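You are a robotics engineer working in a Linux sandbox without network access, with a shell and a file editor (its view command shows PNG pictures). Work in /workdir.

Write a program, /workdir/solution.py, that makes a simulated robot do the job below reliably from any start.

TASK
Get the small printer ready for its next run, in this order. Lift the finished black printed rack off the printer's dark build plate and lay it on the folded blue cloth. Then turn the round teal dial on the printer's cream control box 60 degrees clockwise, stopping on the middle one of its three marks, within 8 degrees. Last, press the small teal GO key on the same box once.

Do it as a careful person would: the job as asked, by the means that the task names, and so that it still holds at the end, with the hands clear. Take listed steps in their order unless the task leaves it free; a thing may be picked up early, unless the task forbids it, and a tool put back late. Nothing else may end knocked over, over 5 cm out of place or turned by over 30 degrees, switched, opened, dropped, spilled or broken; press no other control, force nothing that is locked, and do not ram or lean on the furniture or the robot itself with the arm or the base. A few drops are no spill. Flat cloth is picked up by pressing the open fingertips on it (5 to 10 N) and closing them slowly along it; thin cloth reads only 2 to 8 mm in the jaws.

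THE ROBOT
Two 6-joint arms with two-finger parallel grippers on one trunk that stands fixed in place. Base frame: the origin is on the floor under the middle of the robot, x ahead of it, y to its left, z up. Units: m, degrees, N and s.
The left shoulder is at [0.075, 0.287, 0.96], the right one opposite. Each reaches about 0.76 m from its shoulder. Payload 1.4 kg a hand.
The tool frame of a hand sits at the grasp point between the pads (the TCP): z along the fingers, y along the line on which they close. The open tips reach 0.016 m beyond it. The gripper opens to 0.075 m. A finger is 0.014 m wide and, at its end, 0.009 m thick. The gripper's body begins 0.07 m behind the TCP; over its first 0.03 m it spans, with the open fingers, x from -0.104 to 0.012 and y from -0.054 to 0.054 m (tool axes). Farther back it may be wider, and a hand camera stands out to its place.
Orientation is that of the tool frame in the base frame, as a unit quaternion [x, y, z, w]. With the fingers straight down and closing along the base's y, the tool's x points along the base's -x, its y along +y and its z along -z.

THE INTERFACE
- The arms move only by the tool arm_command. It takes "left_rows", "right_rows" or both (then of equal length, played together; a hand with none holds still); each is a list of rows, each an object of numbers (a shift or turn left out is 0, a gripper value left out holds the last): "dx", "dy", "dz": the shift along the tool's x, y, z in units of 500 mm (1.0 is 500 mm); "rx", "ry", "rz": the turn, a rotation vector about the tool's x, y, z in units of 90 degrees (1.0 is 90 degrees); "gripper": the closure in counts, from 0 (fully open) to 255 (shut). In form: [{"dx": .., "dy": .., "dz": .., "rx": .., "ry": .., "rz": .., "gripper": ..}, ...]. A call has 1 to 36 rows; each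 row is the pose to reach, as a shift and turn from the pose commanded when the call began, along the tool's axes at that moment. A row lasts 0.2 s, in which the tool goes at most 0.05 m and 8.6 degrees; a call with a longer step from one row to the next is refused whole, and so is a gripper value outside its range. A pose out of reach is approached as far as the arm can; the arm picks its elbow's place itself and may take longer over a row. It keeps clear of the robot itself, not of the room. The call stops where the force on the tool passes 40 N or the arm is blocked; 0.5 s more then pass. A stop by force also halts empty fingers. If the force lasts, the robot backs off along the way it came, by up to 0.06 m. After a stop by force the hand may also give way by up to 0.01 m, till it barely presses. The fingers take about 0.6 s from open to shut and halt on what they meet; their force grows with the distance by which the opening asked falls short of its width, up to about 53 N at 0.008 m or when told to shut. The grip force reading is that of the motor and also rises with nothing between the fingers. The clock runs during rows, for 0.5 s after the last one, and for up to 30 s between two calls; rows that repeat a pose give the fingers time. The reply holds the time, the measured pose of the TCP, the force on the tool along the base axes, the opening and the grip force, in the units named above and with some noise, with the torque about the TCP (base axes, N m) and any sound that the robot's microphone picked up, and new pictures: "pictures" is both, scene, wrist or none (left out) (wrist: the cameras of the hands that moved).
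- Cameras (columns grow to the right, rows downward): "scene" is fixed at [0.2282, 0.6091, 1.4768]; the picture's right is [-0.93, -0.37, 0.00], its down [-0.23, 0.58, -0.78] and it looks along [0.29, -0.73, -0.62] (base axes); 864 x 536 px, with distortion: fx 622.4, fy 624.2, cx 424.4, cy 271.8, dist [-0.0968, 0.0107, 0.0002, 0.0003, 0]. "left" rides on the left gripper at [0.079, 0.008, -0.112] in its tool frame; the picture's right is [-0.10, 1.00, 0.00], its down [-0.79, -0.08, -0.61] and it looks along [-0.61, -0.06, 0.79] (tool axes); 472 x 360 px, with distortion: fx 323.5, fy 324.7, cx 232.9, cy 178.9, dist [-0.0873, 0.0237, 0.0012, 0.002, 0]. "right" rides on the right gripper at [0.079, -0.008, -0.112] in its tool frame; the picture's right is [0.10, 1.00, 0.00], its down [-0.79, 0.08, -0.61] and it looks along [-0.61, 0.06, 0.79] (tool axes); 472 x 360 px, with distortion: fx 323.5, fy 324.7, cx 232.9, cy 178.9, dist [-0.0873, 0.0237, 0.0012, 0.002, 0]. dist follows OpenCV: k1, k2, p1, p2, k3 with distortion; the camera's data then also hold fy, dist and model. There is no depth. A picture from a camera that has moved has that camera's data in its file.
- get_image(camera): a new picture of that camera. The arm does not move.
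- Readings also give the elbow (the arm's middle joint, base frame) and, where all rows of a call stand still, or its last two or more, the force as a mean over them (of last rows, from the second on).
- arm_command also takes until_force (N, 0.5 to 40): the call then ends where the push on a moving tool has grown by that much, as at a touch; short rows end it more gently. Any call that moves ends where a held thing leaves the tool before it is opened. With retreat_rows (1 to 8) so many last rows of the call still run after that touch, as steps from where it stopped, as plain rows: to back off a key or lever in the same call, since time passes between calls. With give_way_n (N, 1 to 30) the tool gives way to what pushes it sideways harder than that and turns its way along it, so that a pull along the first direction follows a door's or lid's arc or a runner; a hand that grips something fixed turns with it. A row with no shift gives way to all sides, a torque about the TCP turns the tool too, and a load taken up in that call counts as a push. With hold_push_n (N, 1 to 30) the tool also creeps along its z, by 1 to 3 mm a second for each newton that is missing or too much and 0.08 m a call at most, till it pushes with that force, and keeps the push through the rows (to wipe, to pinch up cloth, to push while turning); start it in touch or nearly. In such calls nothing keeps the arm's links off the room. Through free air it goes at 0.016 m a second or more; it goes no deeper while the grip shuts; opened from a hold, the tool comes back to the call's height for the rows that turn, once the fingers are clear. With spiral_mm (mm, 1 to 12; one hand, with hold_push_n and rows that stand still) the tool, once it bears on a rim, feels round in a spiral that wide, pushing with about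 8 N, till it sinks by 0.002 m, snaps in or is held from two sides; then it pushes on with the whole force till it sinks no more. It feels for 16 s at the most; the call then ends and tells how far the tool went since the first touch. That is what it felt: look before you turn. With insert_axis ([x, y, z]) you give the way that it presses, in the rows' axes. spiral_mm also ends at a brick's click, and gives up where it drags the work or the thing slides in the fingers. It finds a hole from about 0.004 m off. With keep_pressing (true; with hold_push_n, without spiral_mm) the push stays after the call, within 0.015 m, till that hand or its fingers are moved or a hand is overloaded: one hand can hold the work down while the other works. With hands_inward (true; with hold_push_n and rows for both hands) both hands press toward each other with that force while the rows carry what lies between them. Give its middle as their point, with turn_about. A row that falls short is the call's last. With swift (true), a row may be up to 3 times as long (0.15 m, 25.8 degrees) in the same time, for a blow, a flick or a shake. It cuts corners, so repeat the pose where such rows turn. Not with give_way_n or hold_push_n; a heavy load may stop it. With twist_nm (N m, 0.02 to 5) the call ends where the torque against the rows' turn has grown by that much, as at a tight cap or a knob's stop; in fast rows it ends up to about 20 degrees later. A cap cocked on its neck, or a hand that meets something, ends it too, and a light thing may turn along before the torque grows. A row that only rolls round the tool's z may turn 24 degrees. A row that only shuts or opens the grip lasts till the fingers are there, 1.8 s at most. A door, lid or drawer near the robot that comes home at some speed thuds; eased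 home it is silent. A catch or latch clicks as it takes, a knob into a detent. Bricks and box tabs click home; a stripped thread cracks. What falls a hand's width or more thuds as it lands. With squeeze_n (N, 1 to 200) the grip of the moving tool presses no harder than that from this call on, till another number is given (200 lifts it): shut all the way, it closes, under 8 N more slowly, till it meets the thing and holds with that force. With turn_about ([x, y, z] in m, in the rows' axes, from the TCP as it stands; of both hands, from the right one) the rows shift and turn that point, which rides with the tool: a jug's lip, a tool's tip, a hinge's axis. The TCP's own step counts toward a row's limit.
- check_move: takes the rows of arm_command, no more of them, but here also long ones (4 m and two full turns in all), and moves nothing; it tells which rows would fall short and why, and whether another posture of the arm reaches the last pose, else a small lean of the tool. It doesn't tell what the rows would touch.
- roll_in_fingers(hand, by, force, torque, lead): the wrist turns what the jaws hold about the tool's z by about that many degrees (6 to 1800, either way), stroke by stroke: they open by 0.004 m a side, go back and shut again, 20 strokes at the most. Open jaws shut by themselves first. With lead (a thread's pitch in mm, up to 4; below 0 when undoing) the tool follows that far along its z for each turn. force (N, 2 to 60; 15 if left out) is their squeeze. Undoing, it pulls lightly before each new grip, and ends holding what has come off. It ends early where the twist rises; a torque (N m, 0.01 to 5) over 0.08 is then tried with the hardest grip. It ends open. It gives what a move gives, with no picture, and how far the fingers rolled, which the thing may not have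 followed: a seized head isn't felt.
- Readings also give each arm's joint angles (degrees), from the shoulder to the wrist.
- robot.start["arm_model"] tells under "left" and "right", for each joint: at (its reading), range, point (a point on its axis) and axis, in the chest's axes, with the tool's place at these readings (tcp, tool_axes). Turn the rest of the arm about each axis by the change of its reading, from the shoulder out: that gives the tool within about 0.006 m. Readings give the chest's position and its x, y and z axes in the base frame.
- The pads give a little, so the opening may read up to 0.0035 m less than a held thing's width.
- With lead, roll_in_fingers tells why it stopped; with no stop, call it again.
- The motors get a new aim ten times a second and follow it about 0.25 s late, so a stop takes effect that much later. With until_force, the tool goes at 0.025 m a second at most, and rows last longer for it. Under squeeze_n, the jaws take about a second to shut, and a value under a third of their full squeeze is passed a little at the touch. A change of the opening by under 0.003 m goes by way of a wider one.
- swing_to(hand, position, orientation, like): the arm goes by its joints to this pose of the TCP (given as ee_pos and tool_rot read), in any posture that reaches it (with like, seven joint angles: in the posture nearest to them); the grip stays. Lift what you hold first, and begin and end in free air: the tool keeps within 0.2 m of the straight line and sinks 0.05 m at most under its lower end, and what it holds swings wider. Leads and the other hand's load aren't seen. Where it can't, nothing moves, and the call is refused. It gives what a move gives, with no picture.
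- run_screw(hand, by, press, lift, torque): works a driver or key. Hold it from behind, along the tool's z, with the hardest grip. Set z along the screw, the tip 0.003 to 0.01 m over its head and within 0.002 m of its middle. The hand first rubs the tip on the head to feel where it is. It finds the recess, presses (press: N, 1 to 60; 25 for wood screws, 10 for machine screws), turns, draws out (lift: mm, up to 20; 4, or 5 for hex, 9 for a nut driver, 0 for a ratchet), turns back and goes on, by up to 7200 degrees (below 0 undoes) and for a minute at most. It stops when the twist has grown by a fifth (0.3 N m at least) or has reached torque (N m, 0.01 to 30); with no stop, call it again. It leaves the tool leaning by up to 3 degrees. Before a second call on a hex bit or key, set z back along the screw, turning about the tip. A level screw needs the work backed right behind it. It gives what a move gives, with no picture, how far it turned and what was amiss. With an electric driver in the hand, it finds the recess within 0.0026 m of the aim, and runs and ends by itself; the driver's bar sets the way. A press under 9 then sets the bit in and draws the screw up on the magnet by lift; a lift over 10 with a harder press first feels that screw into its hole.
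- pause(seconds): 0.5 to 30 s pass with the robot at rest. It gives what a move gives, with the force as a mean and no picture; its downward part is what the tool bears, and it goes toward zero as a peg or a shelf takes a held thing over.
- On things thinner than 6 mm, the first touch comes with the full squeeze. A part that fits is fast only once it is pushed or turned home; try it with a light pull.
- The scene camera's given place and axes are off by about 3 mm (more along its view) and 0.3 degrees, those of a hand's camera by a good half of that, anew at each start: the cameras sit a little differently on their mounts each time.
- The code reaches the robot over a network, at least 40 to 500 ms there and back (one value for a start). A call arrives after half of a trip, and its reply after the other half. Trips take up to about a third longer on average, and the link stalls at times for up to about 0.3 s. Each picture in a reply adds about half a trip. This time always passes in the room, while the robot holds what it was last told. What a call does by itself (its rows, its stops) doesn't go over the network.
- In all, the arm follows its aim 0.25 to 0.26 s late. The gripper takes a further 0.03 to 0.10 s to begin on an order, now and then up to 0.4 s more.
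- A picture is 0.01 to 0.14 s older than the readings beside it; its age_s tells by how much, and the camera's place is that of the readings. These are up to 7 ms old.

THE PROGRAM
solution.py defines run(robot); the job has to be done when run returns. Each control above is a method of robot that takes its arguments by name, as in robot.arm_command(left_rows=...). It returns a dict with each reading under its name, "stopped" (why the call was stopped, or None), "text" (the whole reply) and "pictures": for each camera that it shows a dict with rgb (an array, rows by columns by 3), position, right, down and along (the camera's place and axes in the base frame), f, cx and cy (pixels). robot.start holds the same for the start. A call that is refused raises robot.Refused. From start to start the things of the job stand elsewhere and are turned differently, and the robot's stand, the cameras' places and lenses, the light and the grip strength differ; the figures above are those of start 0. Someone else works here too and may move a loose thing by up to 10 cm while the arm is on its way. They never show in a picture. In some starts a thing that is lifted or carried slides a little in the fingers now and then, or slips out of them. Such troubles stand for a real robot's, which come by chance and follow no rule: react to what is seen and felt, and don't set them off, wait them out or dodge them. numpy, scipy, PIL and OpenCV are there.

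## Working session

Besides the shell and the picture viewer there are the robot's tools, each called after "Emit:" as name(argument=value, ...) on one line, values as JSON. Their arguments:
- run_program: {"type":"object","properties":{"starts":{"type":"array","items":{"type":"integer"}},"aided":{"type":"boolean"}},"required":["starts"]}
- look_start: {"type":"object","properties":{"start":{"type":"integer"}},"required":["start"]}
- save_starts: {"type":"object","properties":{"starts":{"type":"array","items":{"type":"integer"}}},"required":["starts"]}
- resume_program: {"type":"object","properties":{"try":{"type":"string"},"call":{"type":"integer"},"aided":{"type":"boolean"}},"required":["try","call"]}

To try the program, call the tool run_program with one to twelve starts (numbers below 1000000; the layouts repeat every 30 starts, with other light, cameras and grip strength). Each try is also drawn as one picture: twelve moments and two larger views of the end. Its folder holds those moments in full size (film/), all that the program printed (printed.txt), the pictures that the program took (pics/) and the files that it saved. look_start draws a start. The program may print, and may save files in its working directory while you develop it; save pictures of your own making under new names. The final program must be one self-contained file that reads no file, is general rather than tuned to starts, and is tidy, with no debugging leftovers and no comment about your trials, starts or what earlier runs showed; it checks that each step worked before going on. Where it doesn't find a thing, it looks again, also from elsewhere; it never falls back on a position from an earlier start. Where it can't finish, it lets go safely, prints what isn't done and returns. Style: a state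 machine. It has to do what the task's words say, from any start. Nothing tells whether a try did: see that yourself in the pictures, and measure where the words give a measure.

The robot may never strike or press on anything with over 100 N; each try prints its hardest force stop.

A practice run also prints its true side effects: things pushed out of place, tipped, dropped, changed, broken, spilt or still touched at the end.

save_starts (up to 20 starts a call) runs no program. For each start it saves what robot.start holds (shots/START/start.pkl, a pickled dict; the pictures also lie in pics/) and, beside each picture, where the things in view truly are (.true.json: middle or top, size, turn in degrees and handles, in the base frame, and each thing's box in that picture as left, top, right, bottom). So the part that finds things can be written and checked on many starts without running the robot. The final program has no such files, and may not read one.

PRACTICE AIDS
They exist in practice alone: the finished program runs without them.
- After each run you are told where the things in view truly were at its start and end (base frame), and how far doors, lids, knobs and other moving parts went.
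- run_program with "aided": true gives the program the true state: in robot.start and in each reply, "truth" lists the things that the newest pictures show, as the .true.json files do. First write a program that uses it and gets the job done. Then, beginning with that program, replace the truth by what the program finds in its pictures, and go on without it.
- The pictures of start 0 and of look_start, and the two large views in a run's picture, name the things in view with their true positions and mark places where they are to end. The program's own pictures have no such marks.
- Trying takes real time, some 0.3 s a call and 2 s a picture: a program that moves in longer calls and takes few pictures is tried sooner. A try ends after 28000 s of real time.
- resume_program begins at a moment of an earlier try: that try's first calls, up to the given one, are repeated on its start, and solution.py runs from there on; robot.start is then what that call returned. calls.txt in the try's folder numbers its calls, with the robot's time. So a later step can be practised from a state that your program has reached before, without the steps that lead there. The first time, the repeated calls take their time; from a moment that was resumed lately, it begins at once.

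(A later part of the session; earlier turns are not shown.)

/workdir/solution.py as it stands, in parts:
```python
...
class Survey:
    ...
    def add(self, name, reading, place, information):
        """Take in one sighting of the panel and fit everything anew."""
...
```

```bash
cd /workdir; sh dev/final.sh; wc -l solution.py; awk 'length>120{print FILENAME": "FNR}' solution.py; grep -n "note(\|open(\|pickle\|truth\|import " solution.py; python - <<'E'
import ast,re
src=open('solution.py').read()
t=ast.parse(src)
names=set()
for n in ast.walk(t):
    if isinstance(n,(ast.FunctionDef,ast.ClassDef)): names.add(n.name)
for n in t.body:
    if isinstance(n,ast.Assign):
        for x in ast.walk(n.targets[0]):
            if isinstance(x,ast.Name): names.add(x.id)
for n in t.body:
    if isinstance(n,ast.ClassDef):
        for m in n.body:
            if isinstance(m,ast.Assign):
                for x in ast.walk(m.targets[0]):
                    if isinstance(x,ast.Name): names.add(x.id)
print([n for n in names if len(re.findall(r'\b'+n+r'\b',src))<2])
# locals assigned but unused
for f in ast.walk(t):
    if isinstance(f,ast.FunctionDef):
        st={x.id for x in ast.walk(f) if isinstance(x,ast.Name) and isinstance(x.ctx,ast.Store)}
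        ld={x.id for x in ast.walk(f) if isinstance(x,ast.Name) and isinstance(x.ctx,ast.Load)}
        u=st-ld-{'_'}
        if u: print(f.name,u)
E
cat dev/src/20_models.py dev/src/30_kin.py
```

```text
1683 solution.py
11:from collections import Counter, defaultdict
13:import cv2
14:import numpy as np
15:from scipy.ndimage import map_coordinates
16:from scipy.optimize import least_squares
17:from scipy.spatial.transform import Rotation
[]
# ---------------------------------------------------------------- the things of the job

DESK_Z, PLATE_Z, CLOTH_Z = 0.760, 0.850, 0.780
DESK_EDGE_X = -0.112
PLATE = (-0.029, 0.211, -0.347, -0.093)
ON_PLATE = np.array([0.06, -0.21, PLATE_Z])

# The control panel slopes by 20 degrees. Its own frame lies at the foot of the dial.
PANEL = shift((0, 0, 0.799)) @ turn(-20 * DEG * Y)
PANEL_MIDDLE = apply(PANEL, (0.025, -0.012, 0))
DIAL_RADIUS, DIAL_TOP, POINTER_TOP = 0.0164, 0.010, 0.011
DIAL_MIDDLE_MARK = 0.0                  # pointer angle about the panel's z; it starts at +60 degrees
GO_KEY = np.array([-0.012, -0.048, 0.0012])
PANEL_PARTS = [apply(PANEL, part) for part in (
    level(rectangle(0.04415, 0.07977, -0.05875, 0.03487), -0.0009),     # display
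    prism(circle(DIAL_RADIUS), 0.0001, DIAL_TOP),                       # dial
    prism(rectangle(-0.0165, -0.0075, -0.055, -0.041), -0.001, 0.0012),  # GO key
    prism(rectangle(0.0155, 0.0245, -0.0585, -0.0415), -0.001, 0.0012))]  # TYPE key

# The rack is a slab with five teeth. Its frame: x along it, y toward the teeth, z from its underside.
RACK_WIDTH, RACK_HEIGHT = 0.063, 0.020
RACK_SLAB = np.array([(-0.083, -0.0315), (0.070, -0.0315), (0.084, -0.013), (0.084, 0.006), (-0.083, 0.006)])
RACK_TOOTH = np.array([(-0.081, 0.006), (-0.054, 0.006), (-0.064, 0.0285), (-0.083, 0.0315)])
RACK_FACES = [level(RACK_SLAB, 0.0155)] + [level(RACK_TOOTH + (0.034 * k, 0), 0.019) for k in range(5)]
RACK_BOX = prism(rectangle(-0.084, 0.084, -0.0315, 0.0315), 0, RACK_HEIGHT)
RACK_BALLS = level(np.transpose(grid(np.linspace(-0.076, 0.076, 6), (-0.024, 0.024))), RACK_HEIGHT / 2)
UPTURN = shift(RACK_HEIGHT * Z) @ turn(np.pi * X)       # lays it on its back in the same place

CLOTH_SIDE = 0.164
CLOTH_AREA, CLOTH_STEP = (-0.18, 0.24, -0.06, 0.56), 0.002      # the part of the desk that is searched for it

# Boxes as (frame, low corner, high corner): what a fallen rack may rest on, and all that the arms keep clear of.
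CONTROL_BOX = (PANEL, (-0.034, -0.068, -0.06), (0.089, 0.044, 0.001))
SUPPORTS = [
    CONTROL_BOX,
    (PANEL, (-0.017, -0.017, 0.0), (0.017, 0.017, DIAL_TOP)),           # dial
    (pose(), (DESK_EDGE_X, -1.5, 0.62), (0.8, 1.5, DESK_Z)),            # desk
    (pose(), (PLATE[0], PLATE[2], 0.7), (0.45, PLATE[3], PLATE_Z)),     # bed and build plate
    (pose(), (0.19, -0.087, 0.7), (0.25, -0.033, 0.826)),               # motor at the foot of the gantry
]
FURNITURE = SUPPORTS + [
    (pose(), (-0.055, -0.33, 0.7), (0.0, -0.11, 0.826)),                # front of the bed's frame
    (pose(), (0.212, -0.42, 0.7), (0.40, -0.02, 1.25)),                 # gantry
    (pose(), (0.226, -0.02, 0.7), (0.40, 0.14, 1.25)),                  # power supply
    (pose(), (0.165, -0.142, 0.933), (0.23, -0.086, 1.05)),             # print head
    (pose(), (0.13, -0.13, 1.05), (0.25, 0.13, 1.35)),                  # arch of the feed tube
    (pose(), (0.16, 0.06, 0.95), (0.30, 0.14, 1.1)),                    # its way down to the spool
    (pose(), (0.165, 0.13, 0.7), (0.8, 1.5, 0.85)),                     # spool and loose things
    (pose(), (0.0, 0.50, 0.7), (0.8, 1.5, 0.80)),                       # tools farther along the desk
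    (pose(), (0.33, 0.48, 0.7), (0.8, 1.5, 1.10)),                      # filament dryer
    (pose(), (-0.11, -0.50, 0.7), (0.8, -0.37, 0.80)),                  # cords beside the printer
    (pose(), (0.05, -1.5, 0.7), (0.8, -0.48, 1.6)),                     # the neighbouring printer
]
# Until the printer is found, the arms stay close to the robot and high up (base frame).
UNSEEN_ROOM = [(pose(), (0.1, -2, 0), (2, 2, 0.90)), (pose(), (0.44, -2, 0), (2, 2, 2))]
# The robot's cross-beam and mast, in the base frame.
TRUNK = [((-0.10, -0.43, 0.0), (0.175, 0.43, 0.86)), ((-0.05, -0.04, 0.8), (0.03, 0.04, 2.0))]
# What falls on the sloping control box hits its keys and slides off the desk, so the rack is carried
# past behind the box. A passage holds the rack's possible poses at its two ends; the best comes first.
_PASSAGE_ENDS = np.array([[(0.106, -0.115, 0.895)], [(0.120, 0.065, 0.885)]])
PASSAGES = [shift(_PASSAGE_ENDS) @ yawed(np.r_[-16:9:8, 164:189:8] * DEG)]
PASSAGES += [shift(_PASSAGE_ENDS - nearer * X) @ yawed(np.arange(0, 360, 10) * DEG) for nearer in (0, 0.03)]


def cloth_box(cloth):
    return cloth, (-CLOTH_SIDE / 2, -CLOTH_SIDE / 2, DESK_Z - CLOTH_Z), (CLOTH_SIDE / 2, CLOTH_SIDE / 2, 0)


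def box_gaps(points, boxes):
    """Distance from each point to the nearest box."""
    nearest = np.inf
    for frame, low, high in boxes:
        local = (points - frame[:3, 3]) @ frame[:3, :3]
        outside = np.maximum(np.subtract(low, local), np.subtract(local, high))
        gap = np.linalg.norm(np.maximum(outside, 0), axis=-1) + np.minimum(outside.max(-1), 0)
        nearest = np.minimum(nearest, gap)
    return nearest


# ---------------------------------------------------------------- the arm

# Joint values: azimuth, shoulder, elbow bend (0 is straight), wrist pitch, wrist swing, roll.
# An arm's root frame lies on its first axis at the height of the shoulder.
SHOULDER_OUT, UPPER_ARM, FOREARM, WRIST, FOREARM_KINK = 0.02, 0.264, 0.2522, 0.074, 13.76 * DEG
HUB_TO_TCP = np.array([0.044, 0, 0.1663])
JOINT_LOW = np.array([-140, -80, 14, -85, -84, -114]) * DEG
JOINT_HIGH = np.array([140, 112, 155, 85, 84, 114]) * DEG
FULL_OPENING, TIP_REACH, TIP_HALF_WIDTH = 0.075, 0.016, 0.007
FINGERTIP_BALLS = 6


def _fingers(opening):
    """Outline of each finger (tool frame) at its tip, its waist and its root."""
    half = opening / 2
    cuts = ((TIP_REACH, -0.007, 0.007, 0.0, 0.006), (-0.020, -0.042, 0.009, -0.001, 0.016),
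            (-0.050, -0.104, 0.012, -0.003, 0.035), (-0.066, -0.104, 0.012, -0.003, 0.035))
    return [[level(rectangle(x0, x1, side * (half + y0), side * (half + y1)), z) for z, x0, x1, y0, y1 in cuts]
            for side in (-1, 1)]


def hand_balls(opening):
    """Balls (x, y, z, radius) in the tool frame that stand for the hand; fingertips first."""
    half = opening / 2
    balls = [(x, s * (half + 0.004), 0.011, 0.005) for x in (-0.003, 0.003) for s in (-1, 1)]
    balls += [(x, s * (half + 0.008), -0.022, 0.006) for x in (0.004, -0.036) for s in (-1, 1)]
    for s in (-1, 1):
        balls += [(x, s * (half + 0.017), -0.038, 0.009) for x in (-0.004, -0.025)]
        balls += [(x, s * (half + 0.025), -0.056, 0.011) for x in (0.002, -0.048, -0.096)]
        balls += [(x, s * 0.022, -0.072, 0.014) for x in (-0.002, -0.048, -0.092)]
    balls += [(-0.044, 0, z, 0.031) for z in (-0.105, -0.14, -0.175)] + [(-0.08, 0, -0.098, 0.02)]
    balls += [(0.088, 0, -0.118, 0.02), (0.055, 0, -0.121, 0.009), (0.025, 0, -0.121, 0.009)]
    return np.array(balls)


def _chain(q):
    """Tool pose and the balls (centres, radii) of the links, in the root frame."""
    azimuth, shoulder, bend, pitch, swing, roll = (q[..., i, None] for i in range(6))
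    out, across = np.cos(azimuth) * X + np.sin(azimuth) * Y, np.cos(azimuth) * Y - np.sin(azimuth) * X

    def heading(angle):
        return np.sin(angle) * out + np.cos(angle) * Z

    start = SHOULDER_OUT * out
    elbow = start + UPPER_ARM * heading(shoulder)
    wrist = elbow + FOREARM * heading(shoulder + bend)
    slope = shoulder + bend + FOREARM_KINK + pitch
    hub, inward = wrist + WRIST * heading(slope), heading(slope + np.pi / 2)
    z = np.cos(swing) * heading(slope) + np.sin(swing) * across
    x = np.cos(roll) * inward + np.sin(roll) * np.cross(z, inward)
    tool = pose(np.stack([x, np.cross(z, x), z], -1), hub + HUB_TO_TCP[0] * x + HUB_TO_TCP[2] * z)
    knee = elbow + 0.06 * heading(shoulder + bend + FOREARM_KINK - np.pi / 2)
    centres = [start + (elbow - start) * t for t in (0.35, 0.7, 1)]
    centres += [knee + (wrist - knee) * t for t in (0, 0.25, 0.5, 0.75, 1)] + [hub - 0.07 * inward]
    return tool, np.stack(centres, -2), np.array([0.045, 0.045, 0.055, 0.05, 0.04, 0.04, 0.04, 0.045, 0.045])


def forward(q):
    return _chain(q)[0]


def inverse(T):
    """Joint values for a tool pose in the root frame; out of reach, the bend comes out as 0."""
    x, z = T[..., :3, 0], T[..., :3, 2]
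    hub = T[..., :3, 3] - T[..., :3, :3] @ HUB_TO_TCP
    azimuth = np.arctan2(hub[..., 1], hub[..., 0])
    out = np.cos(azimuth)[..., None] * X + np.sin(azimuth)[..., None] * Y
    slope = np.arctan2((z * out).sum(-1), z[..., 2]) % (2 * np.pi)
    swing = np.arcsin(np.clip((z * np.cross(Z, out)).sum(-1), -1, 1))
    far = (hub * out).sum(-1) - SHOULDER_OUT - WRIST * np.sin(slope)
    high = hub[..., 2] - WRIST * np.cos(slope)
    bend = np.arccos(np.clip((far ** 2 + high ** 2 - UPPER_ARM ** 2 - FOREARM ** 2) / (2 * UPPER_ARM * FOREARM), -1, 1))
    shoulder = np.arctan2(far, high) - np.arctan2(FOREARM * np.sin(bend), UPPER_ARM + FOREARM * np.cos(bend))
    inward = np.cos(slope)[..., None] * out - np.sin(slope)[..., None] * Z
    roll = np.arctan2((np.cross(inward, x) * z).sum(-1), (inward * x).sum(-1))
    return np.stack([azimuth, shoulder, bend, slope - shoulder - bend - FOREARM_KINK, swing, roll], -1)


def joint_room(q):
    """How far the joints are from their nearest limit; negative beyond it."""
    return np.minimum(q - JOINT_LOW, JOINT_HIGH - q).min(-1)


def arm_balls(root, q, opening):
    """Centres and radii of the balls that stand for an arm; fingertips first."""
    tool, centres, radii = _chain(q)
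    hand = hand_balls(opening)
    centres = np.concatenate([apply(tool, hand[:, :3]), centres], -2)
    return apply(root, centres), np.r_[hand[:, 3], radii]


def hand_solids(opening):
    """Convex pieces (tool frame) of the hand that its own camera sees."""
    pieces = [np.vstack(cuts[i:i + 2]) for cuts in _fingers(opening) for i in range(3)]
    return pieces + [prism(rectangle(-0.104, 0.012, -0.075, 0.075), -0.075, -0.060)]
```

```bash
cd /workdir; cat dev/src/40_vision.py dev/src/45_things.py
```

```text
# ---------------------------------------------------------------- pictures

class View:
    """A picture together with its camera's pose in the printer's frame."""

    def __init__(self, picture, place):
        self.place = place
        self.rgb = np.asarray(picture["rgb"], np.float32)
        self.white = np.percentile(self.rgb[::4, ::4].mean(-1), 95)
        self.focal = np.array([picture["f"], picture.get("fy", picture["f"])])
        self.centre = np.array([picture["cx"], picture["cy"]])
        self.dist = np.asarray(picture.get("dist", np.zeros(5)), float)
        self.free = np.ones(self.rgb.shape[:2], np.float32)     # 0 where the robot hides the room
        self.free[:3], self.free[-3:], self.free[:, :3], self.free[:, -3:] = 0, 0, 0, 0
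        self._edges = {}

    def edges(self, blur):
        if blur not in self._edges:
            self._edges[blur] = edge_field(self.rgb, self.free, blur)
        return self._edges[blur]

    def pixels(self, local):
        """Pixels of points given in the camera's frame."""
        flat = local[..., :2] / np.maximum(local[..., 2:], 1e-3)
        x, y = np.clip(flat[..., 0], -3, 3), np.clip(flat[..., 1], -3, 3)
        k1, k2, p1, p2, k3 = self.dist
        r2 = np.minimum(x * x + y * y, 1.5)
        gain = 1 + r2 * (k1 + r2 * (k2 + r2 * k3))
        bent = np.stack([x * gain + 2 * p1 * x * y + p2 * (r2 + 2 * x * x),
                         y * gain + p1 * (r2 + 2 * y * y) + 2 * p2 * x * y], -1)
        return bent * self.focal + self.centre

    def project(self, points, place=None):
        return self.pixels(apply(inv(self.place if place is None else place), points))

    def ray(self, pixel):
        matrix = np.array([[self.focal[0], 0, self.centre[0]], [0, self.focal[1], self.centre[1]], [0, 0, 1]])
        flat = cv2.undistortPoints(np.array([[pixel]], float), matrix, self.dist).ravel()
        return self.place[:3, :3] @ unit(np.r_[flat, 1])

    def hide_solid(self, local, rim=3):
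        """Mask a convex solid given in the camera's frame."""
        hull = cv2.convexHull(np.int32(self.pixels(local)))
        cv2.fillConvexPoly(self.free, hull, 0)
        cv2.polylines(self.free, [hull], True, 0, 2 * rim)

    def hide_balls(self, centres, radii):
        for local, radius in zip(apply(inv(self.place), centres), radii):
            if local[2] > radius:
                self.hide_solid(local + level(circle(radius, 12), 0))

    def sample(self, image, pixels):
        where = [pixels[..., 1], pixels[..., 0]]
        if image.ndim == 2:
            return map_coordinates(image, where, order=1)
        return np.stack([map_coordinates(image[..., c], where, order=1) for c in range(image.shape[2])], -1)

    def plan(self, surface, bounds, step):
        """A surface seen square on (rows along its x, columns along its y), and where it is well in sight."""
        xs, ys = np.arange(bounds[0], bounds[1], step), np.arange(bounds[2], bounds[3], step)
        points = apply(surface, level(np.transpose(grid(xs, ys)), 0)).reshape(len(xs), len(ys), 3)
        pixels = np.float32(self.project(points))
        rgb, free = (cv2.remap(image, pixels, None, cv2.INTER_LINEAR) for image in (self.rgb, self.free))
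        return rgb, (free > 0.99) & (unit(self.place[:3, 3] - points) @ surface[:3, 2] > 0.25)


def tealness(rgb):
    red, green, blue = np.moveaxis(rgb + 5, -1, 0)
    return ((green - red) / (green + red) > 0.14) & (abs(green - blue) / (green + blue) < 0.13) & (green > 35)


def blueness(rgb):
    red, green, blue = np.moveaxis(rgb + 5, -1, 0)
    return (blue > 1.45 * red) & (blue > 1.28 * green) & (blue > 35)


# ---------------------------------------------------------------- the control panel

def _panel_probes():
    """Spots on the panel that should look cream, dark and teal."""
    cream = [(x, y) for x in (-0.025, 0.040) for y in (-0.056, -0.04, -0.02, 0.0, 0.02, 0.036)]
    cream += [(0.004, -0.048), (-0.008, -0.029), (-0.008, 0.029), (0.004, -0.03), (0.031, -0.05)]
    dark = [(x, y) for x in (0.050, 0.074) for y in (-0.052, -0.032, -0.012, 0.008, 0.028)]
    teal = np.vstack([level(circle(0.009, 6), DIAL_TOP), [GO_KEY + 0.0045 * Y * s for s in (-1, 1)]])
    return [apply(PANEL, spots) for spots in (level(np.array(cream), -0.001), level(np.array(dark), -0.001), teal)]


PANEL_PROBES = _panel_probes()
DIAL_MIDDLE = apply(PANEL, (0, 0, 0.7 * DIAL_TOP))


def panel_likeness(view, places):
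    """How much the picture looks like the panel (0 to 1) from each of these camera poses."""
    cream, dark, teal = (view.sample(view.rgb, view.project(spots, places)) for spots in PANEL_PROBES)
    seen = [view.sample(view.free, view.project(spots, places)) for spots in PANEL_PROBES]
    white = np.maximum(np.median(cream[..., 0], -1, keepdims=True), 60)
    fits = [(cream[..., 0] > 0.72 * white) & (cream[..., 2] < 1.2 * cream[..., 0]),
            dark[..., 0] < 0.68 * white, tealness(teal)]
    return np.prod([((fit * s).sum(-1) + 0.5) / (s.sum(-1) + 1 + 0.2 * (1 - s).sum(-1))
                    for fit, s in zip(fits, seen)], 0) ** 0.5


def teal_spots(view):
    """Rays toward teal blobs, with the distance at which each would be as large as the dial."""
    mask = (tealness(cv2.blur(view.rgb, (2, 2))) & (view.free > 0)).astype(np.uint8)
    _, _, stats, centres = cv2.connectedComponentsWithStats(cv2.morphologyEx(mask, cv2.MORPH_CLOSE, np.ones((5, 5))))
    return [(view.ray(centre - 0.5), view.focal[0] * DIAL_RADIUS / np.sqrt(area / np.pi))
            for centre, area in zip(centres[1:], stats[1:, cv2.CC_STAT_AREA]) if area >= 30]


def search_panel(view):
    """Camera poses from which the picture may show the panel, the likeliest first.

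    Only the height and the slope of view.place are relied on, and those loosely.
    """
    found = []
    for ray, size_distance in teal_spots(view):
        distance = (DIAL_MIDDLE[2] - view.place[2, 3]) / min(ray[2], -0.05)
        if 0.5 < size_distance / distance < 2.2:
            scale, yaw = grid(np.array([0.88, 0.94, 1, 1.06, 1.13]), np.arange(0, 360, 4) * DEG)
            places = shift(DIAL_MIDDLE) @ yawed(yaw) @ pose(view.place[:3, :3], -np.outer(scale * distance, ray))
            likeness = panel_likeness(view, places) - 0.3 * abs(scale - 1)
            found.append((likeness.max(), places[likeness >= likeness.max() - 1e-6]))
    return [places[len(places) // 2] for score, places in sorted(found, key=lambda f: -f[0])[:3] if score > 0.5]


def aim_at_panel(view):
    """Camera poses near view.place that are turned so as to put the dial on a teal blob."""
    wanted = DIAL_MIDDLE - view.place[:3, 3]
    places = []
    for ray, size_distance in teal_spots(view):
        axis = np.cross(ray, unit(wanted))
        if np.linalg.norm(axis) < 14 * DEG and 0.6 < size_distance / np.linalg.norm(wanted) < 2:
            rolls = turn(np.outer(np.arange(-8, 9, 2) * DEG, unit(wanted)))
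            options = shift(view.place[:3, 3]) @ rolls @ turn(axis) @ pose(view.place[:3, :3])
            likeness = panel_likeness(view, options)
            best = options[likeness >= likeness.max() - 1e-6]
            places.append((likeness.max(), best[len(best) // 2]))
    return [place for score, place in sorted(places, key=lambda p: -p[0])[:2] if score > 0.4]


def _outline(view, place, solid):
    """Points on the outline of a convex solid as the camera sees it, with outward normals."""
    corners = view.project(solid, place)
    hull = cv2.convexHull(corners.astype(np.float32), returnPoints=False).ravel()
    trim = 1.5 if len(solid) <= 8 else 0
    points, normals = [], []
    for i, j in zip(hull, np.roll(hull, -1)):
        side = corners[j] - corners[i]
        length = np.hypot(*side)
        if length > 2 * trim + 1:
            normal = np.array([side[1], -side[0]]) / length
            count = int(np.clip((length - 2 * trim) / 3, 1, 30))
            for t in (trim + (np.arange(count) + 0.5) / count * (length - 2 * trim)) / length:
                points.append(solid[i] + t * (solid[j] - solid[i]))
                normals.append(normal * np.sign(normal @ (corners[i] - corners[hull].mean(0))))
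    return np.reshape(points, (-1, 3)), np.reshape(normals, (-1, 2))


def _panel_edges(view, place, reach):
    """Outline points of the panel's parts and the dark-to-cream edges found next to them."""
    points, normals = map(np.vstack, zip(*(_outline(view, place, part) for part in PANEL_PARTS)))
    pixels = view.project(points, place)
    steps = np.arange(-reach - 2, reach + 2.1, 0.5)
    line = pixels[:, None] + normals[:, None] * steps[:, None]
    aside = normals[:, None, ::-1] * (-1, 1)
    profile = sum(view.sample(view.rgb[..., 0], line + k * aside) for k in (-1, 0, 1)) / 3
    rise, rows = profile[:, 4:] - profile[:, :-4], np.arange(len(points))
    peak = rise[:, 2:-2].argmax(1) + 2
    weights = np.maximum(np.stack([rise[rows, peak + k] for k in range(-2, 3)], 1) - rise[rows, peak, None] / 2, 0)
    offsets = steps[peak + 2] + weights @ np.arange(-1, 1.1, 0.5) / (weights.sum(1) + 1e-9)
    found = pixels + normals * offsets[:, None]
    good = (rise[rows, peak] > 0.13 * profile.max(1) + 5) & (view.sample(view.free, found) > 0.99)
    return points[good], normals[good], found[good], len(points)


def fit_panel(view, place):
    """Refine a camera pose on the panel's edges.

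    Returns the pose and the information matrix of its error (a small motion in the printer's
    frame about the dial), or None where the picture does not bear the fit out.
    """
    centred, size = shift(DIAL_MIDDLE), view.focal[0] / np.linalg.norm(place[:3, 3] - DIAL_MIDDLE)
    hold = np.array([1 / 0.06] * 3 + [1 / 0.01] * 3 + [3])
    for reach in np.maximum(np.array([0.007, 0.005, 0.003, 0.0015, 0.001]) * size, 2):
        points, normals, found, wanted = _panel_edges(view, place, reach)
        if len(points) < 25:
            return None

        def misses(v):
            moved = centred @ from_vector(v) @ inv(centred) @ place
            return np.r_[((view.project(points, moved) - found) * normals).sum(1) + v[6], v * hold]

        fit = least_squares(misses, np.zeros(7), loss="cauchy", f_scale=reach / 6, x_scale=1 / hold, max_nfev=25)
        place = centred @ from_vector(fit.x) @ inv(centred) @ place
    close = abs(fit.fun[:-7]) < 0.6
    if close.sum() < max(25, 0.4 * wanted) or close.mean() < 0.7 or panel_likeness(view, place) < 0.6:
        return None
    slopes = np.vstack([fit.jac[:-7][close] / 0.25, np.diag(hold)])
    return place, np.linalg.inv(np.linalg.inv(slopes.T @ slopes)[:6, :6])


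def pointer_angle(view):
    """Angle of the dial's white pointer about the panel's z, or None where it is not clearly seen."""
    spots = np.transpose(grid(*[np.linspace(-0.014, 0.014, 113)] * 2))
    spots = spots[np.linalg.norm(spots, axis=1) < 0.014]
    pixels = view.project(apply(PANEL, level(spots, POINTER_TOP)))
    red = view.sample(view.rgb[..., 0], pixels)
    glow = red - np.median(red)
    if view.sample(view.free, pixels).min() < 0.99 or glow.max() < 0.4 * np.median(red):
        return None
    weights, spots = np.maximum(glow - 0.4 * glow.max(), 0), spots @ (1, 1j)
    middle = np.average(spots, weights=weights)
    skew = wrap(np.angle(weights @ (spots - middle) ** 2) / 2 - np.angle(middle), np.pi)
    clear = abs(skew) < 5 * DEG and abs(middle) > 0.007 and abs(np.angle(middle)) < 70 * DEG
    return np.angle(middle) + skew / 2 if clear else None


def display_text(view):
    """The display's lettering as a pattern that can be compared with another, or None where it is hidden."""
    rgb, shown = view.plan(PANEL, (0.050, 0.074, -0.054, 0.030), 0.0005)
    letters = cv2.GaussianBlur(rgb[..., 1], (0, 0), 1.5) - cv2.GaussianBlur(rgb[..., 1], (0, 0), 5)
    return unit(letters.ravel()) if shown.all() and letters.std() > 4 else None


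# ---------------------------------------------------------------- the rack and the cloth

def edge_field(rgb, free, blur):
    """Edges of brightness and colour as (cos, sin) of twice their normal's angle, whatever their contrast."""
    logs = np.log(rgb + 10)
    field = 0
    for channel in (logs.mean(-1), 2 * (logs[..., 2] - logs[..., 0])):
        down, right = np.gradient(cv2.GaussianBlur(channel, (0, 0), blur) * blur)
        field = field + (right + 1j * down) ** 2
    field = field / np.sqrt((abs(field) + 1e-9) * (cv2.GaussianBlur(abs(field), (0, 0), 2.5 * blur) + 0.02 ** 2))
    inside = cv2.erode(np.float32(free > 0.99), np.ones((5, 5)))
    return np.float32(np.dstack([field.real, field.imag]) * inside[..., None])


def _along(starts, ends, spacing=0.003):
    """Points spread over straight edges, each with its stretch of the edge as a vector."""
    points, stretches = [], []
    for start, end in zip(starts, ends):
        count = int(np.ceil(np.linalg.norm(end - start) / spacing))
        points += [start + (end - start) * (k + 0.5) / count for k in range(count)]
        stretches += [(end - start) / count] * count
    return np.array(points), np.array(stretches)


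_TOPS = np.vstack(RACK_FACES), np.vstack([np.roll(face, -1, 0) for face in RACK_FACES])
_FEET = [corners * (1, 1, 0) for corners in _TOPS]
RACK_TOP_EDGES = _along(*_TOPS, 0.001)
RACK_EDGES = _along(np.vstack([_TOPS[0], _FEET[0], _FEET[0]]), np.vstack([_TOPS[1], _FEET[1], _TOPS[0]]))
RACK_SPOTS = np.vstack([level(np.transpose(grid(np.linspace(-0.072, 0.062, 9), (-0.022, -0.012, -0.002))), 0.0155)]
                       + [tooth.mean(0) for tooth in RACK_FACES[1:]])
RACK_SKIN = prism(np.transpose(grid(np.linspace(-0.083, 0.083, 15), np.linspace(-0.031, 0.031, 4))), 0.001, 0.018)
RACK_CORE = np.vstack([prism(np.transpose(grid(np.linspace(-0.079, 0.067, 8), (-0.028, 0.003))), 0.003, 0.013),
                       prism(np.transpose(grid(np.linspace(-0.072, 0.064, 5), [0.025])), 0.003, 0.016)])


def _hidden_by_rack(points, eye):
    """Which of these points the rack hides from the eye (all in the rack's frame)."""
    hidden = np.zeros(len(points), bool)
    for face in RACK_FACES:
        normals = np.vstack([unit(np.cross(np.roll(face, -1, 0) - face, Z)), Z, -Z])
        limits = np.r_[(normals[:-2] * face).sum(1), face[0, 2], 0] - 0.0003
        rate = (eye - points) @ normals.T + 1e-12
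        crossing = (limits - points @ normals.T) / rate
        hidden |= np.where(rate < 0, crossing, 0).max(1).clip(0) < np.where(rate > 0, crossing, 1).min(1)
    return hidden


def _hidden_by_box(points, eye):
    """Which of these points the control box hides from the eye."""
    sight_lines = points[:, None] + unit(eye - points)[:, None] * np.arange(0.01, 0.1, 0.012)[:, None]
    return box_gaps(sight_lines, [CONTROL_BOX]).min(1) < -0.002


def apart(rack, other):
    """How far the rack's corners lie from where they are in another pose."""
    return np.linalg.norm(apply(rack, RACK_BOX) - apply(other, RACK_BOX), axis=1).max()


def lies_level(rack):
    return abs(rack[2, 2]) > np.cos(0.1 * DEG)


def distinct(racks, most=4):
    """The first few of these poses that differ from one another."""
    kept = []
    for rack in racks:
        if len(kept) < most and all(apart(rack, other) > 0.015 for other in kept):
            kept.append(rack)
    return kept


def rack_match(view, rack, moves, blur):
    """How well the picture's edges bear out the rack after each of some small moves, and the share in sight."""
    eye = view.place[:3, 3]
    shown = ~_hidden_by_rack(RACK_EDGES[0], apply(inv(rack), eye)) & ~_hidden_by_box(apply(rack, RACK_EDGES[0]), eye)
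    points, stretches = RACK_EDGES[0][shown], RACK_EDGES[1][shown]
    pixels = view.project(apply(rack, points))
    runs = (view.project(apply(rack, points + stretches)) - pixels) @ (1, 1j)
    normals = -runs ** 2 / (abs(runs) + 1e-9) / (abs(runs).sum() + 1e-9)
    field = view.sample(view.edges(blur), view.project(apply(rack @ moves, points)))
    return field[..., 0] @ normals.real + field[..., 1] @ normals.imag, view.sample(view.free, pixels) @ abs(normals)


def rack_brightness(view, rack):
    """Brightness of the place where the rack would be, as a share of the picture's white."""
    pixels = view.project(apply(rack, RACK_SPOTS))
    greys = view.sample(view.rgb, pixels).mean(-1)[view.sample(view.free, pixels) > 0.99]
    return np.percentile(greys, 75) / view.white if len(greys) > 5 else 1


def _nudge_rack(views, rack, size, count, random):
    """The best of some random moves of about that size, and its fit; a level rack stays on its surface."""
    freedom = np.array([0, 0, 12, 1, 1, 0] if lies_level(rack) else [20, 12, 12, 1, 1, 1])
    moves = from_vector(np.vstack([np.zeros(6), random.normal(size=(count, 6)) * freedom * size]))
    scales = [view.focal[0] / np.linalg.norm(view.place[:3, 3] - rack[:3, 3]) for view in views]
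    fits, shares = zip(*(rack_match(view, rack, moves, max(1, round(0.5 * size * scale)))
                         for view, scale in zip(views, scales)))
    return rack @ moves[sum(fits).argmax()], sum(fits).max() / max(sum(shares), 0.6)


def refine_rack(views, rack):
    """Move a rack to fit the pictures; returns its pose and how well it fits (0 to 1)."""
    random = np.random.default_rng(0)
    for size in np.geomspace(0.004, 0.0004, 6 if lies_level(rack) else 20):
        rack, fit = _nudge_rack(views, rack, size, 120, random)
    return rack, fit * np.clip(1.7 - 2 * min(rack_brightness(view, rack) for view in views), 0.5, 1)


def search_rack(views, surface, bounds, step=0.002):
    """Poses in which the rack may lie on a level surface, the likeliest first."""
    margin = 0.092
    area = np.add(bounds, (-margin, margin, -margin, margin))
    field = sum(edge_field(*view.plan(surface @ shift(0.017 * Z), area, step / 2), 2.0)[::2, ::2] for view in views)
    size = round(margin / step)
    found = []
    for rack in yawed(np.arange(0, 360, 3) * DEG):
        cells = np.int32(np.round(apply(rack, RACK_TOP_EDGES[0]) / step)) + size
        doubled = (unit(RACK_TOP_EDGES[1] @ rack[:2, :3].T) @ (1j, 1)) ** 2
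        pattern = np.zeros((2 * size + 1, 2 * size + 1, 2), np.float32)
        np.add.at(pattern, (cells[:, 0], cells[:, 1]), -np.c_[doubled.real, doubled.imag])
        _, score, _, (column, row) = cv2.minMaxLoc(cv2.matchTemplate(field, pattern, cv2.TM_CCORR))
        found.append((score, surface @ shift((bounds[0] + row * step, bounds[2] + column * step, 0)) @ rack))
    return distinct([rack for _, rack in sorted(found, key=lambda f: -f[0])])


def _resting_poses(held, supports, random, count=24000, step=0.003):
    """Poses, near one in which the rack was held, in which it has tipped until it rests on these boxes."""
    corner = held[:3, 3] * (1, 1, 0) + (-0.18, -0.18, DESK_Z - 0.03)
    cells = corner + step * np.stack(np.indices((120, 120, 45)), -1)
    relief = np.where(box_gaps(cells, supports) < 0.001, cells[..., 2], 0).max(-1)
    middles = held[:3, 3] + random.uniform(-0.07, 0.07, (count, 3))
    rolls = np.where(random.random(count) < 0.15, 90 * DEG, random.normal(0, 15 * DEG, count))     # some are on edge
    axes = yawed(yaw_of(held) + random.normal(0, 20 * DEG, count)) @ turn(np.outer(rolls, X))
    centring = shift(-RACK_HEIGHT / 2 * Z)
    for tipping in np.geomspace(15, 1, 20) * DEG:
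        points = apply(shift(middles) @ axes @ centring, RACK_SKIN)
        rows, columns = np.int32((points - corner)[..., :2] / step + 0.5).clip(0, len(relief) - 1).transpose(2, 0, 1)
        depths = relief[rows, columns] - points[..., 2]
        axes = turn(tipping * np.cross(Z, unit(middles - points[np.arange(count), depths.argmax(1)]))) @ axes
        middles[:, 2] += depths.max(1)
    return (shift(middles) @ axes @ centring)[middles[:, 2] > DESK_Z]


def search_fallen_rack(views, held, supports):
    """Poses in which a fallen rack may rest: dark in all pictures, and with the edges in the right places."""
    random = np.random.default_rng(0)
    racks = _resting_poses(held, supports, random)
    racks = racks[apply(racks, RACK_CORE)[..., 1].max(1) > PLATE[3] + 0.02]     # on the plate, all is dark
    racks, light = np.vstack([racks, racks @ UPTURN]), 0
    for view in views:
        shade = np.clip(4 * view.rgb.max(-1) / view.white - 1.4, 0, 1) - 0.15
        light = light + view.sample(shade * view.free, view.project(apply(racks, RACK_CORE))).mean(-1)
    fits = [_nudge_rack(views, rack, 0.003, 40, random) for rack in racks[np.argsort(light)[:200]]]
    return distinct([rack for rack, _ in sorted(fits, key=lambda fit: -fit[1])])


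def cloth_evidence(views):
    """Seen from above over CLOTH_AREA: 1 where a picture shows blue, a little below 0 where all show something else."""
    blue = shown = False
    for view in views:
        rgb, seen = view.plan(shift((CLOTH_Z - 0.006) * Z), CLOTH_AREA, CLOTH_STEP)
        blue, shown = blue | (blueness(rgb) & seen), shown | seen
    return np.float32(np.where(blue, 1, -0.2 * shown))


def cloth_match(evidence, cloth):
    """The mean evidence within a pose of the cloth: about the share of it that shows as blue."""
    spots = apply(cloth, level(np.transpose(grid(*[np.linspace(-0.49, 0.49, 50) * CLOTH_SIDE] * 2)), 0))
    return map_coordinates(evidence, (spots[:, :2] - CLOTH_AREA[::2]).T / CLOTH_STEP, order=1).mean()


def search_cloth(evidence):
    """The likeliest pose of the cloth."""
    size = round(0.75 * CLOTH_SIDE / CLOTH_STEP)
    offsets = level(np.transpose(grid(*[np.arange(-size, size + 1) * CLOTH_STEP] * 2)), 0)
    found = []
    for yaw in np.arange(0, 90, 3) * DEG:
        square = np.float32(abs(apply(yawed(-yaw), offsets)).max(1) < CLOTH_SIDE / 2).reshape(2 * size + 1, -1)
        scores = cv2.filter2D(evidence, -1, square / square.sum(), borderType=cv2.BORDER_CONSTANT)
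        cell = np.array(np.unravel_index(scores.argmax(), scores.shape))
        found.append((scores.max(), shift(np.r_[CLOTH_AREA[::2] + cell * CLOTH_STEP, CLOTH_Z]) @ yawed(yaw)))
    return max(found, key=lambda f: f[0])[1]
```

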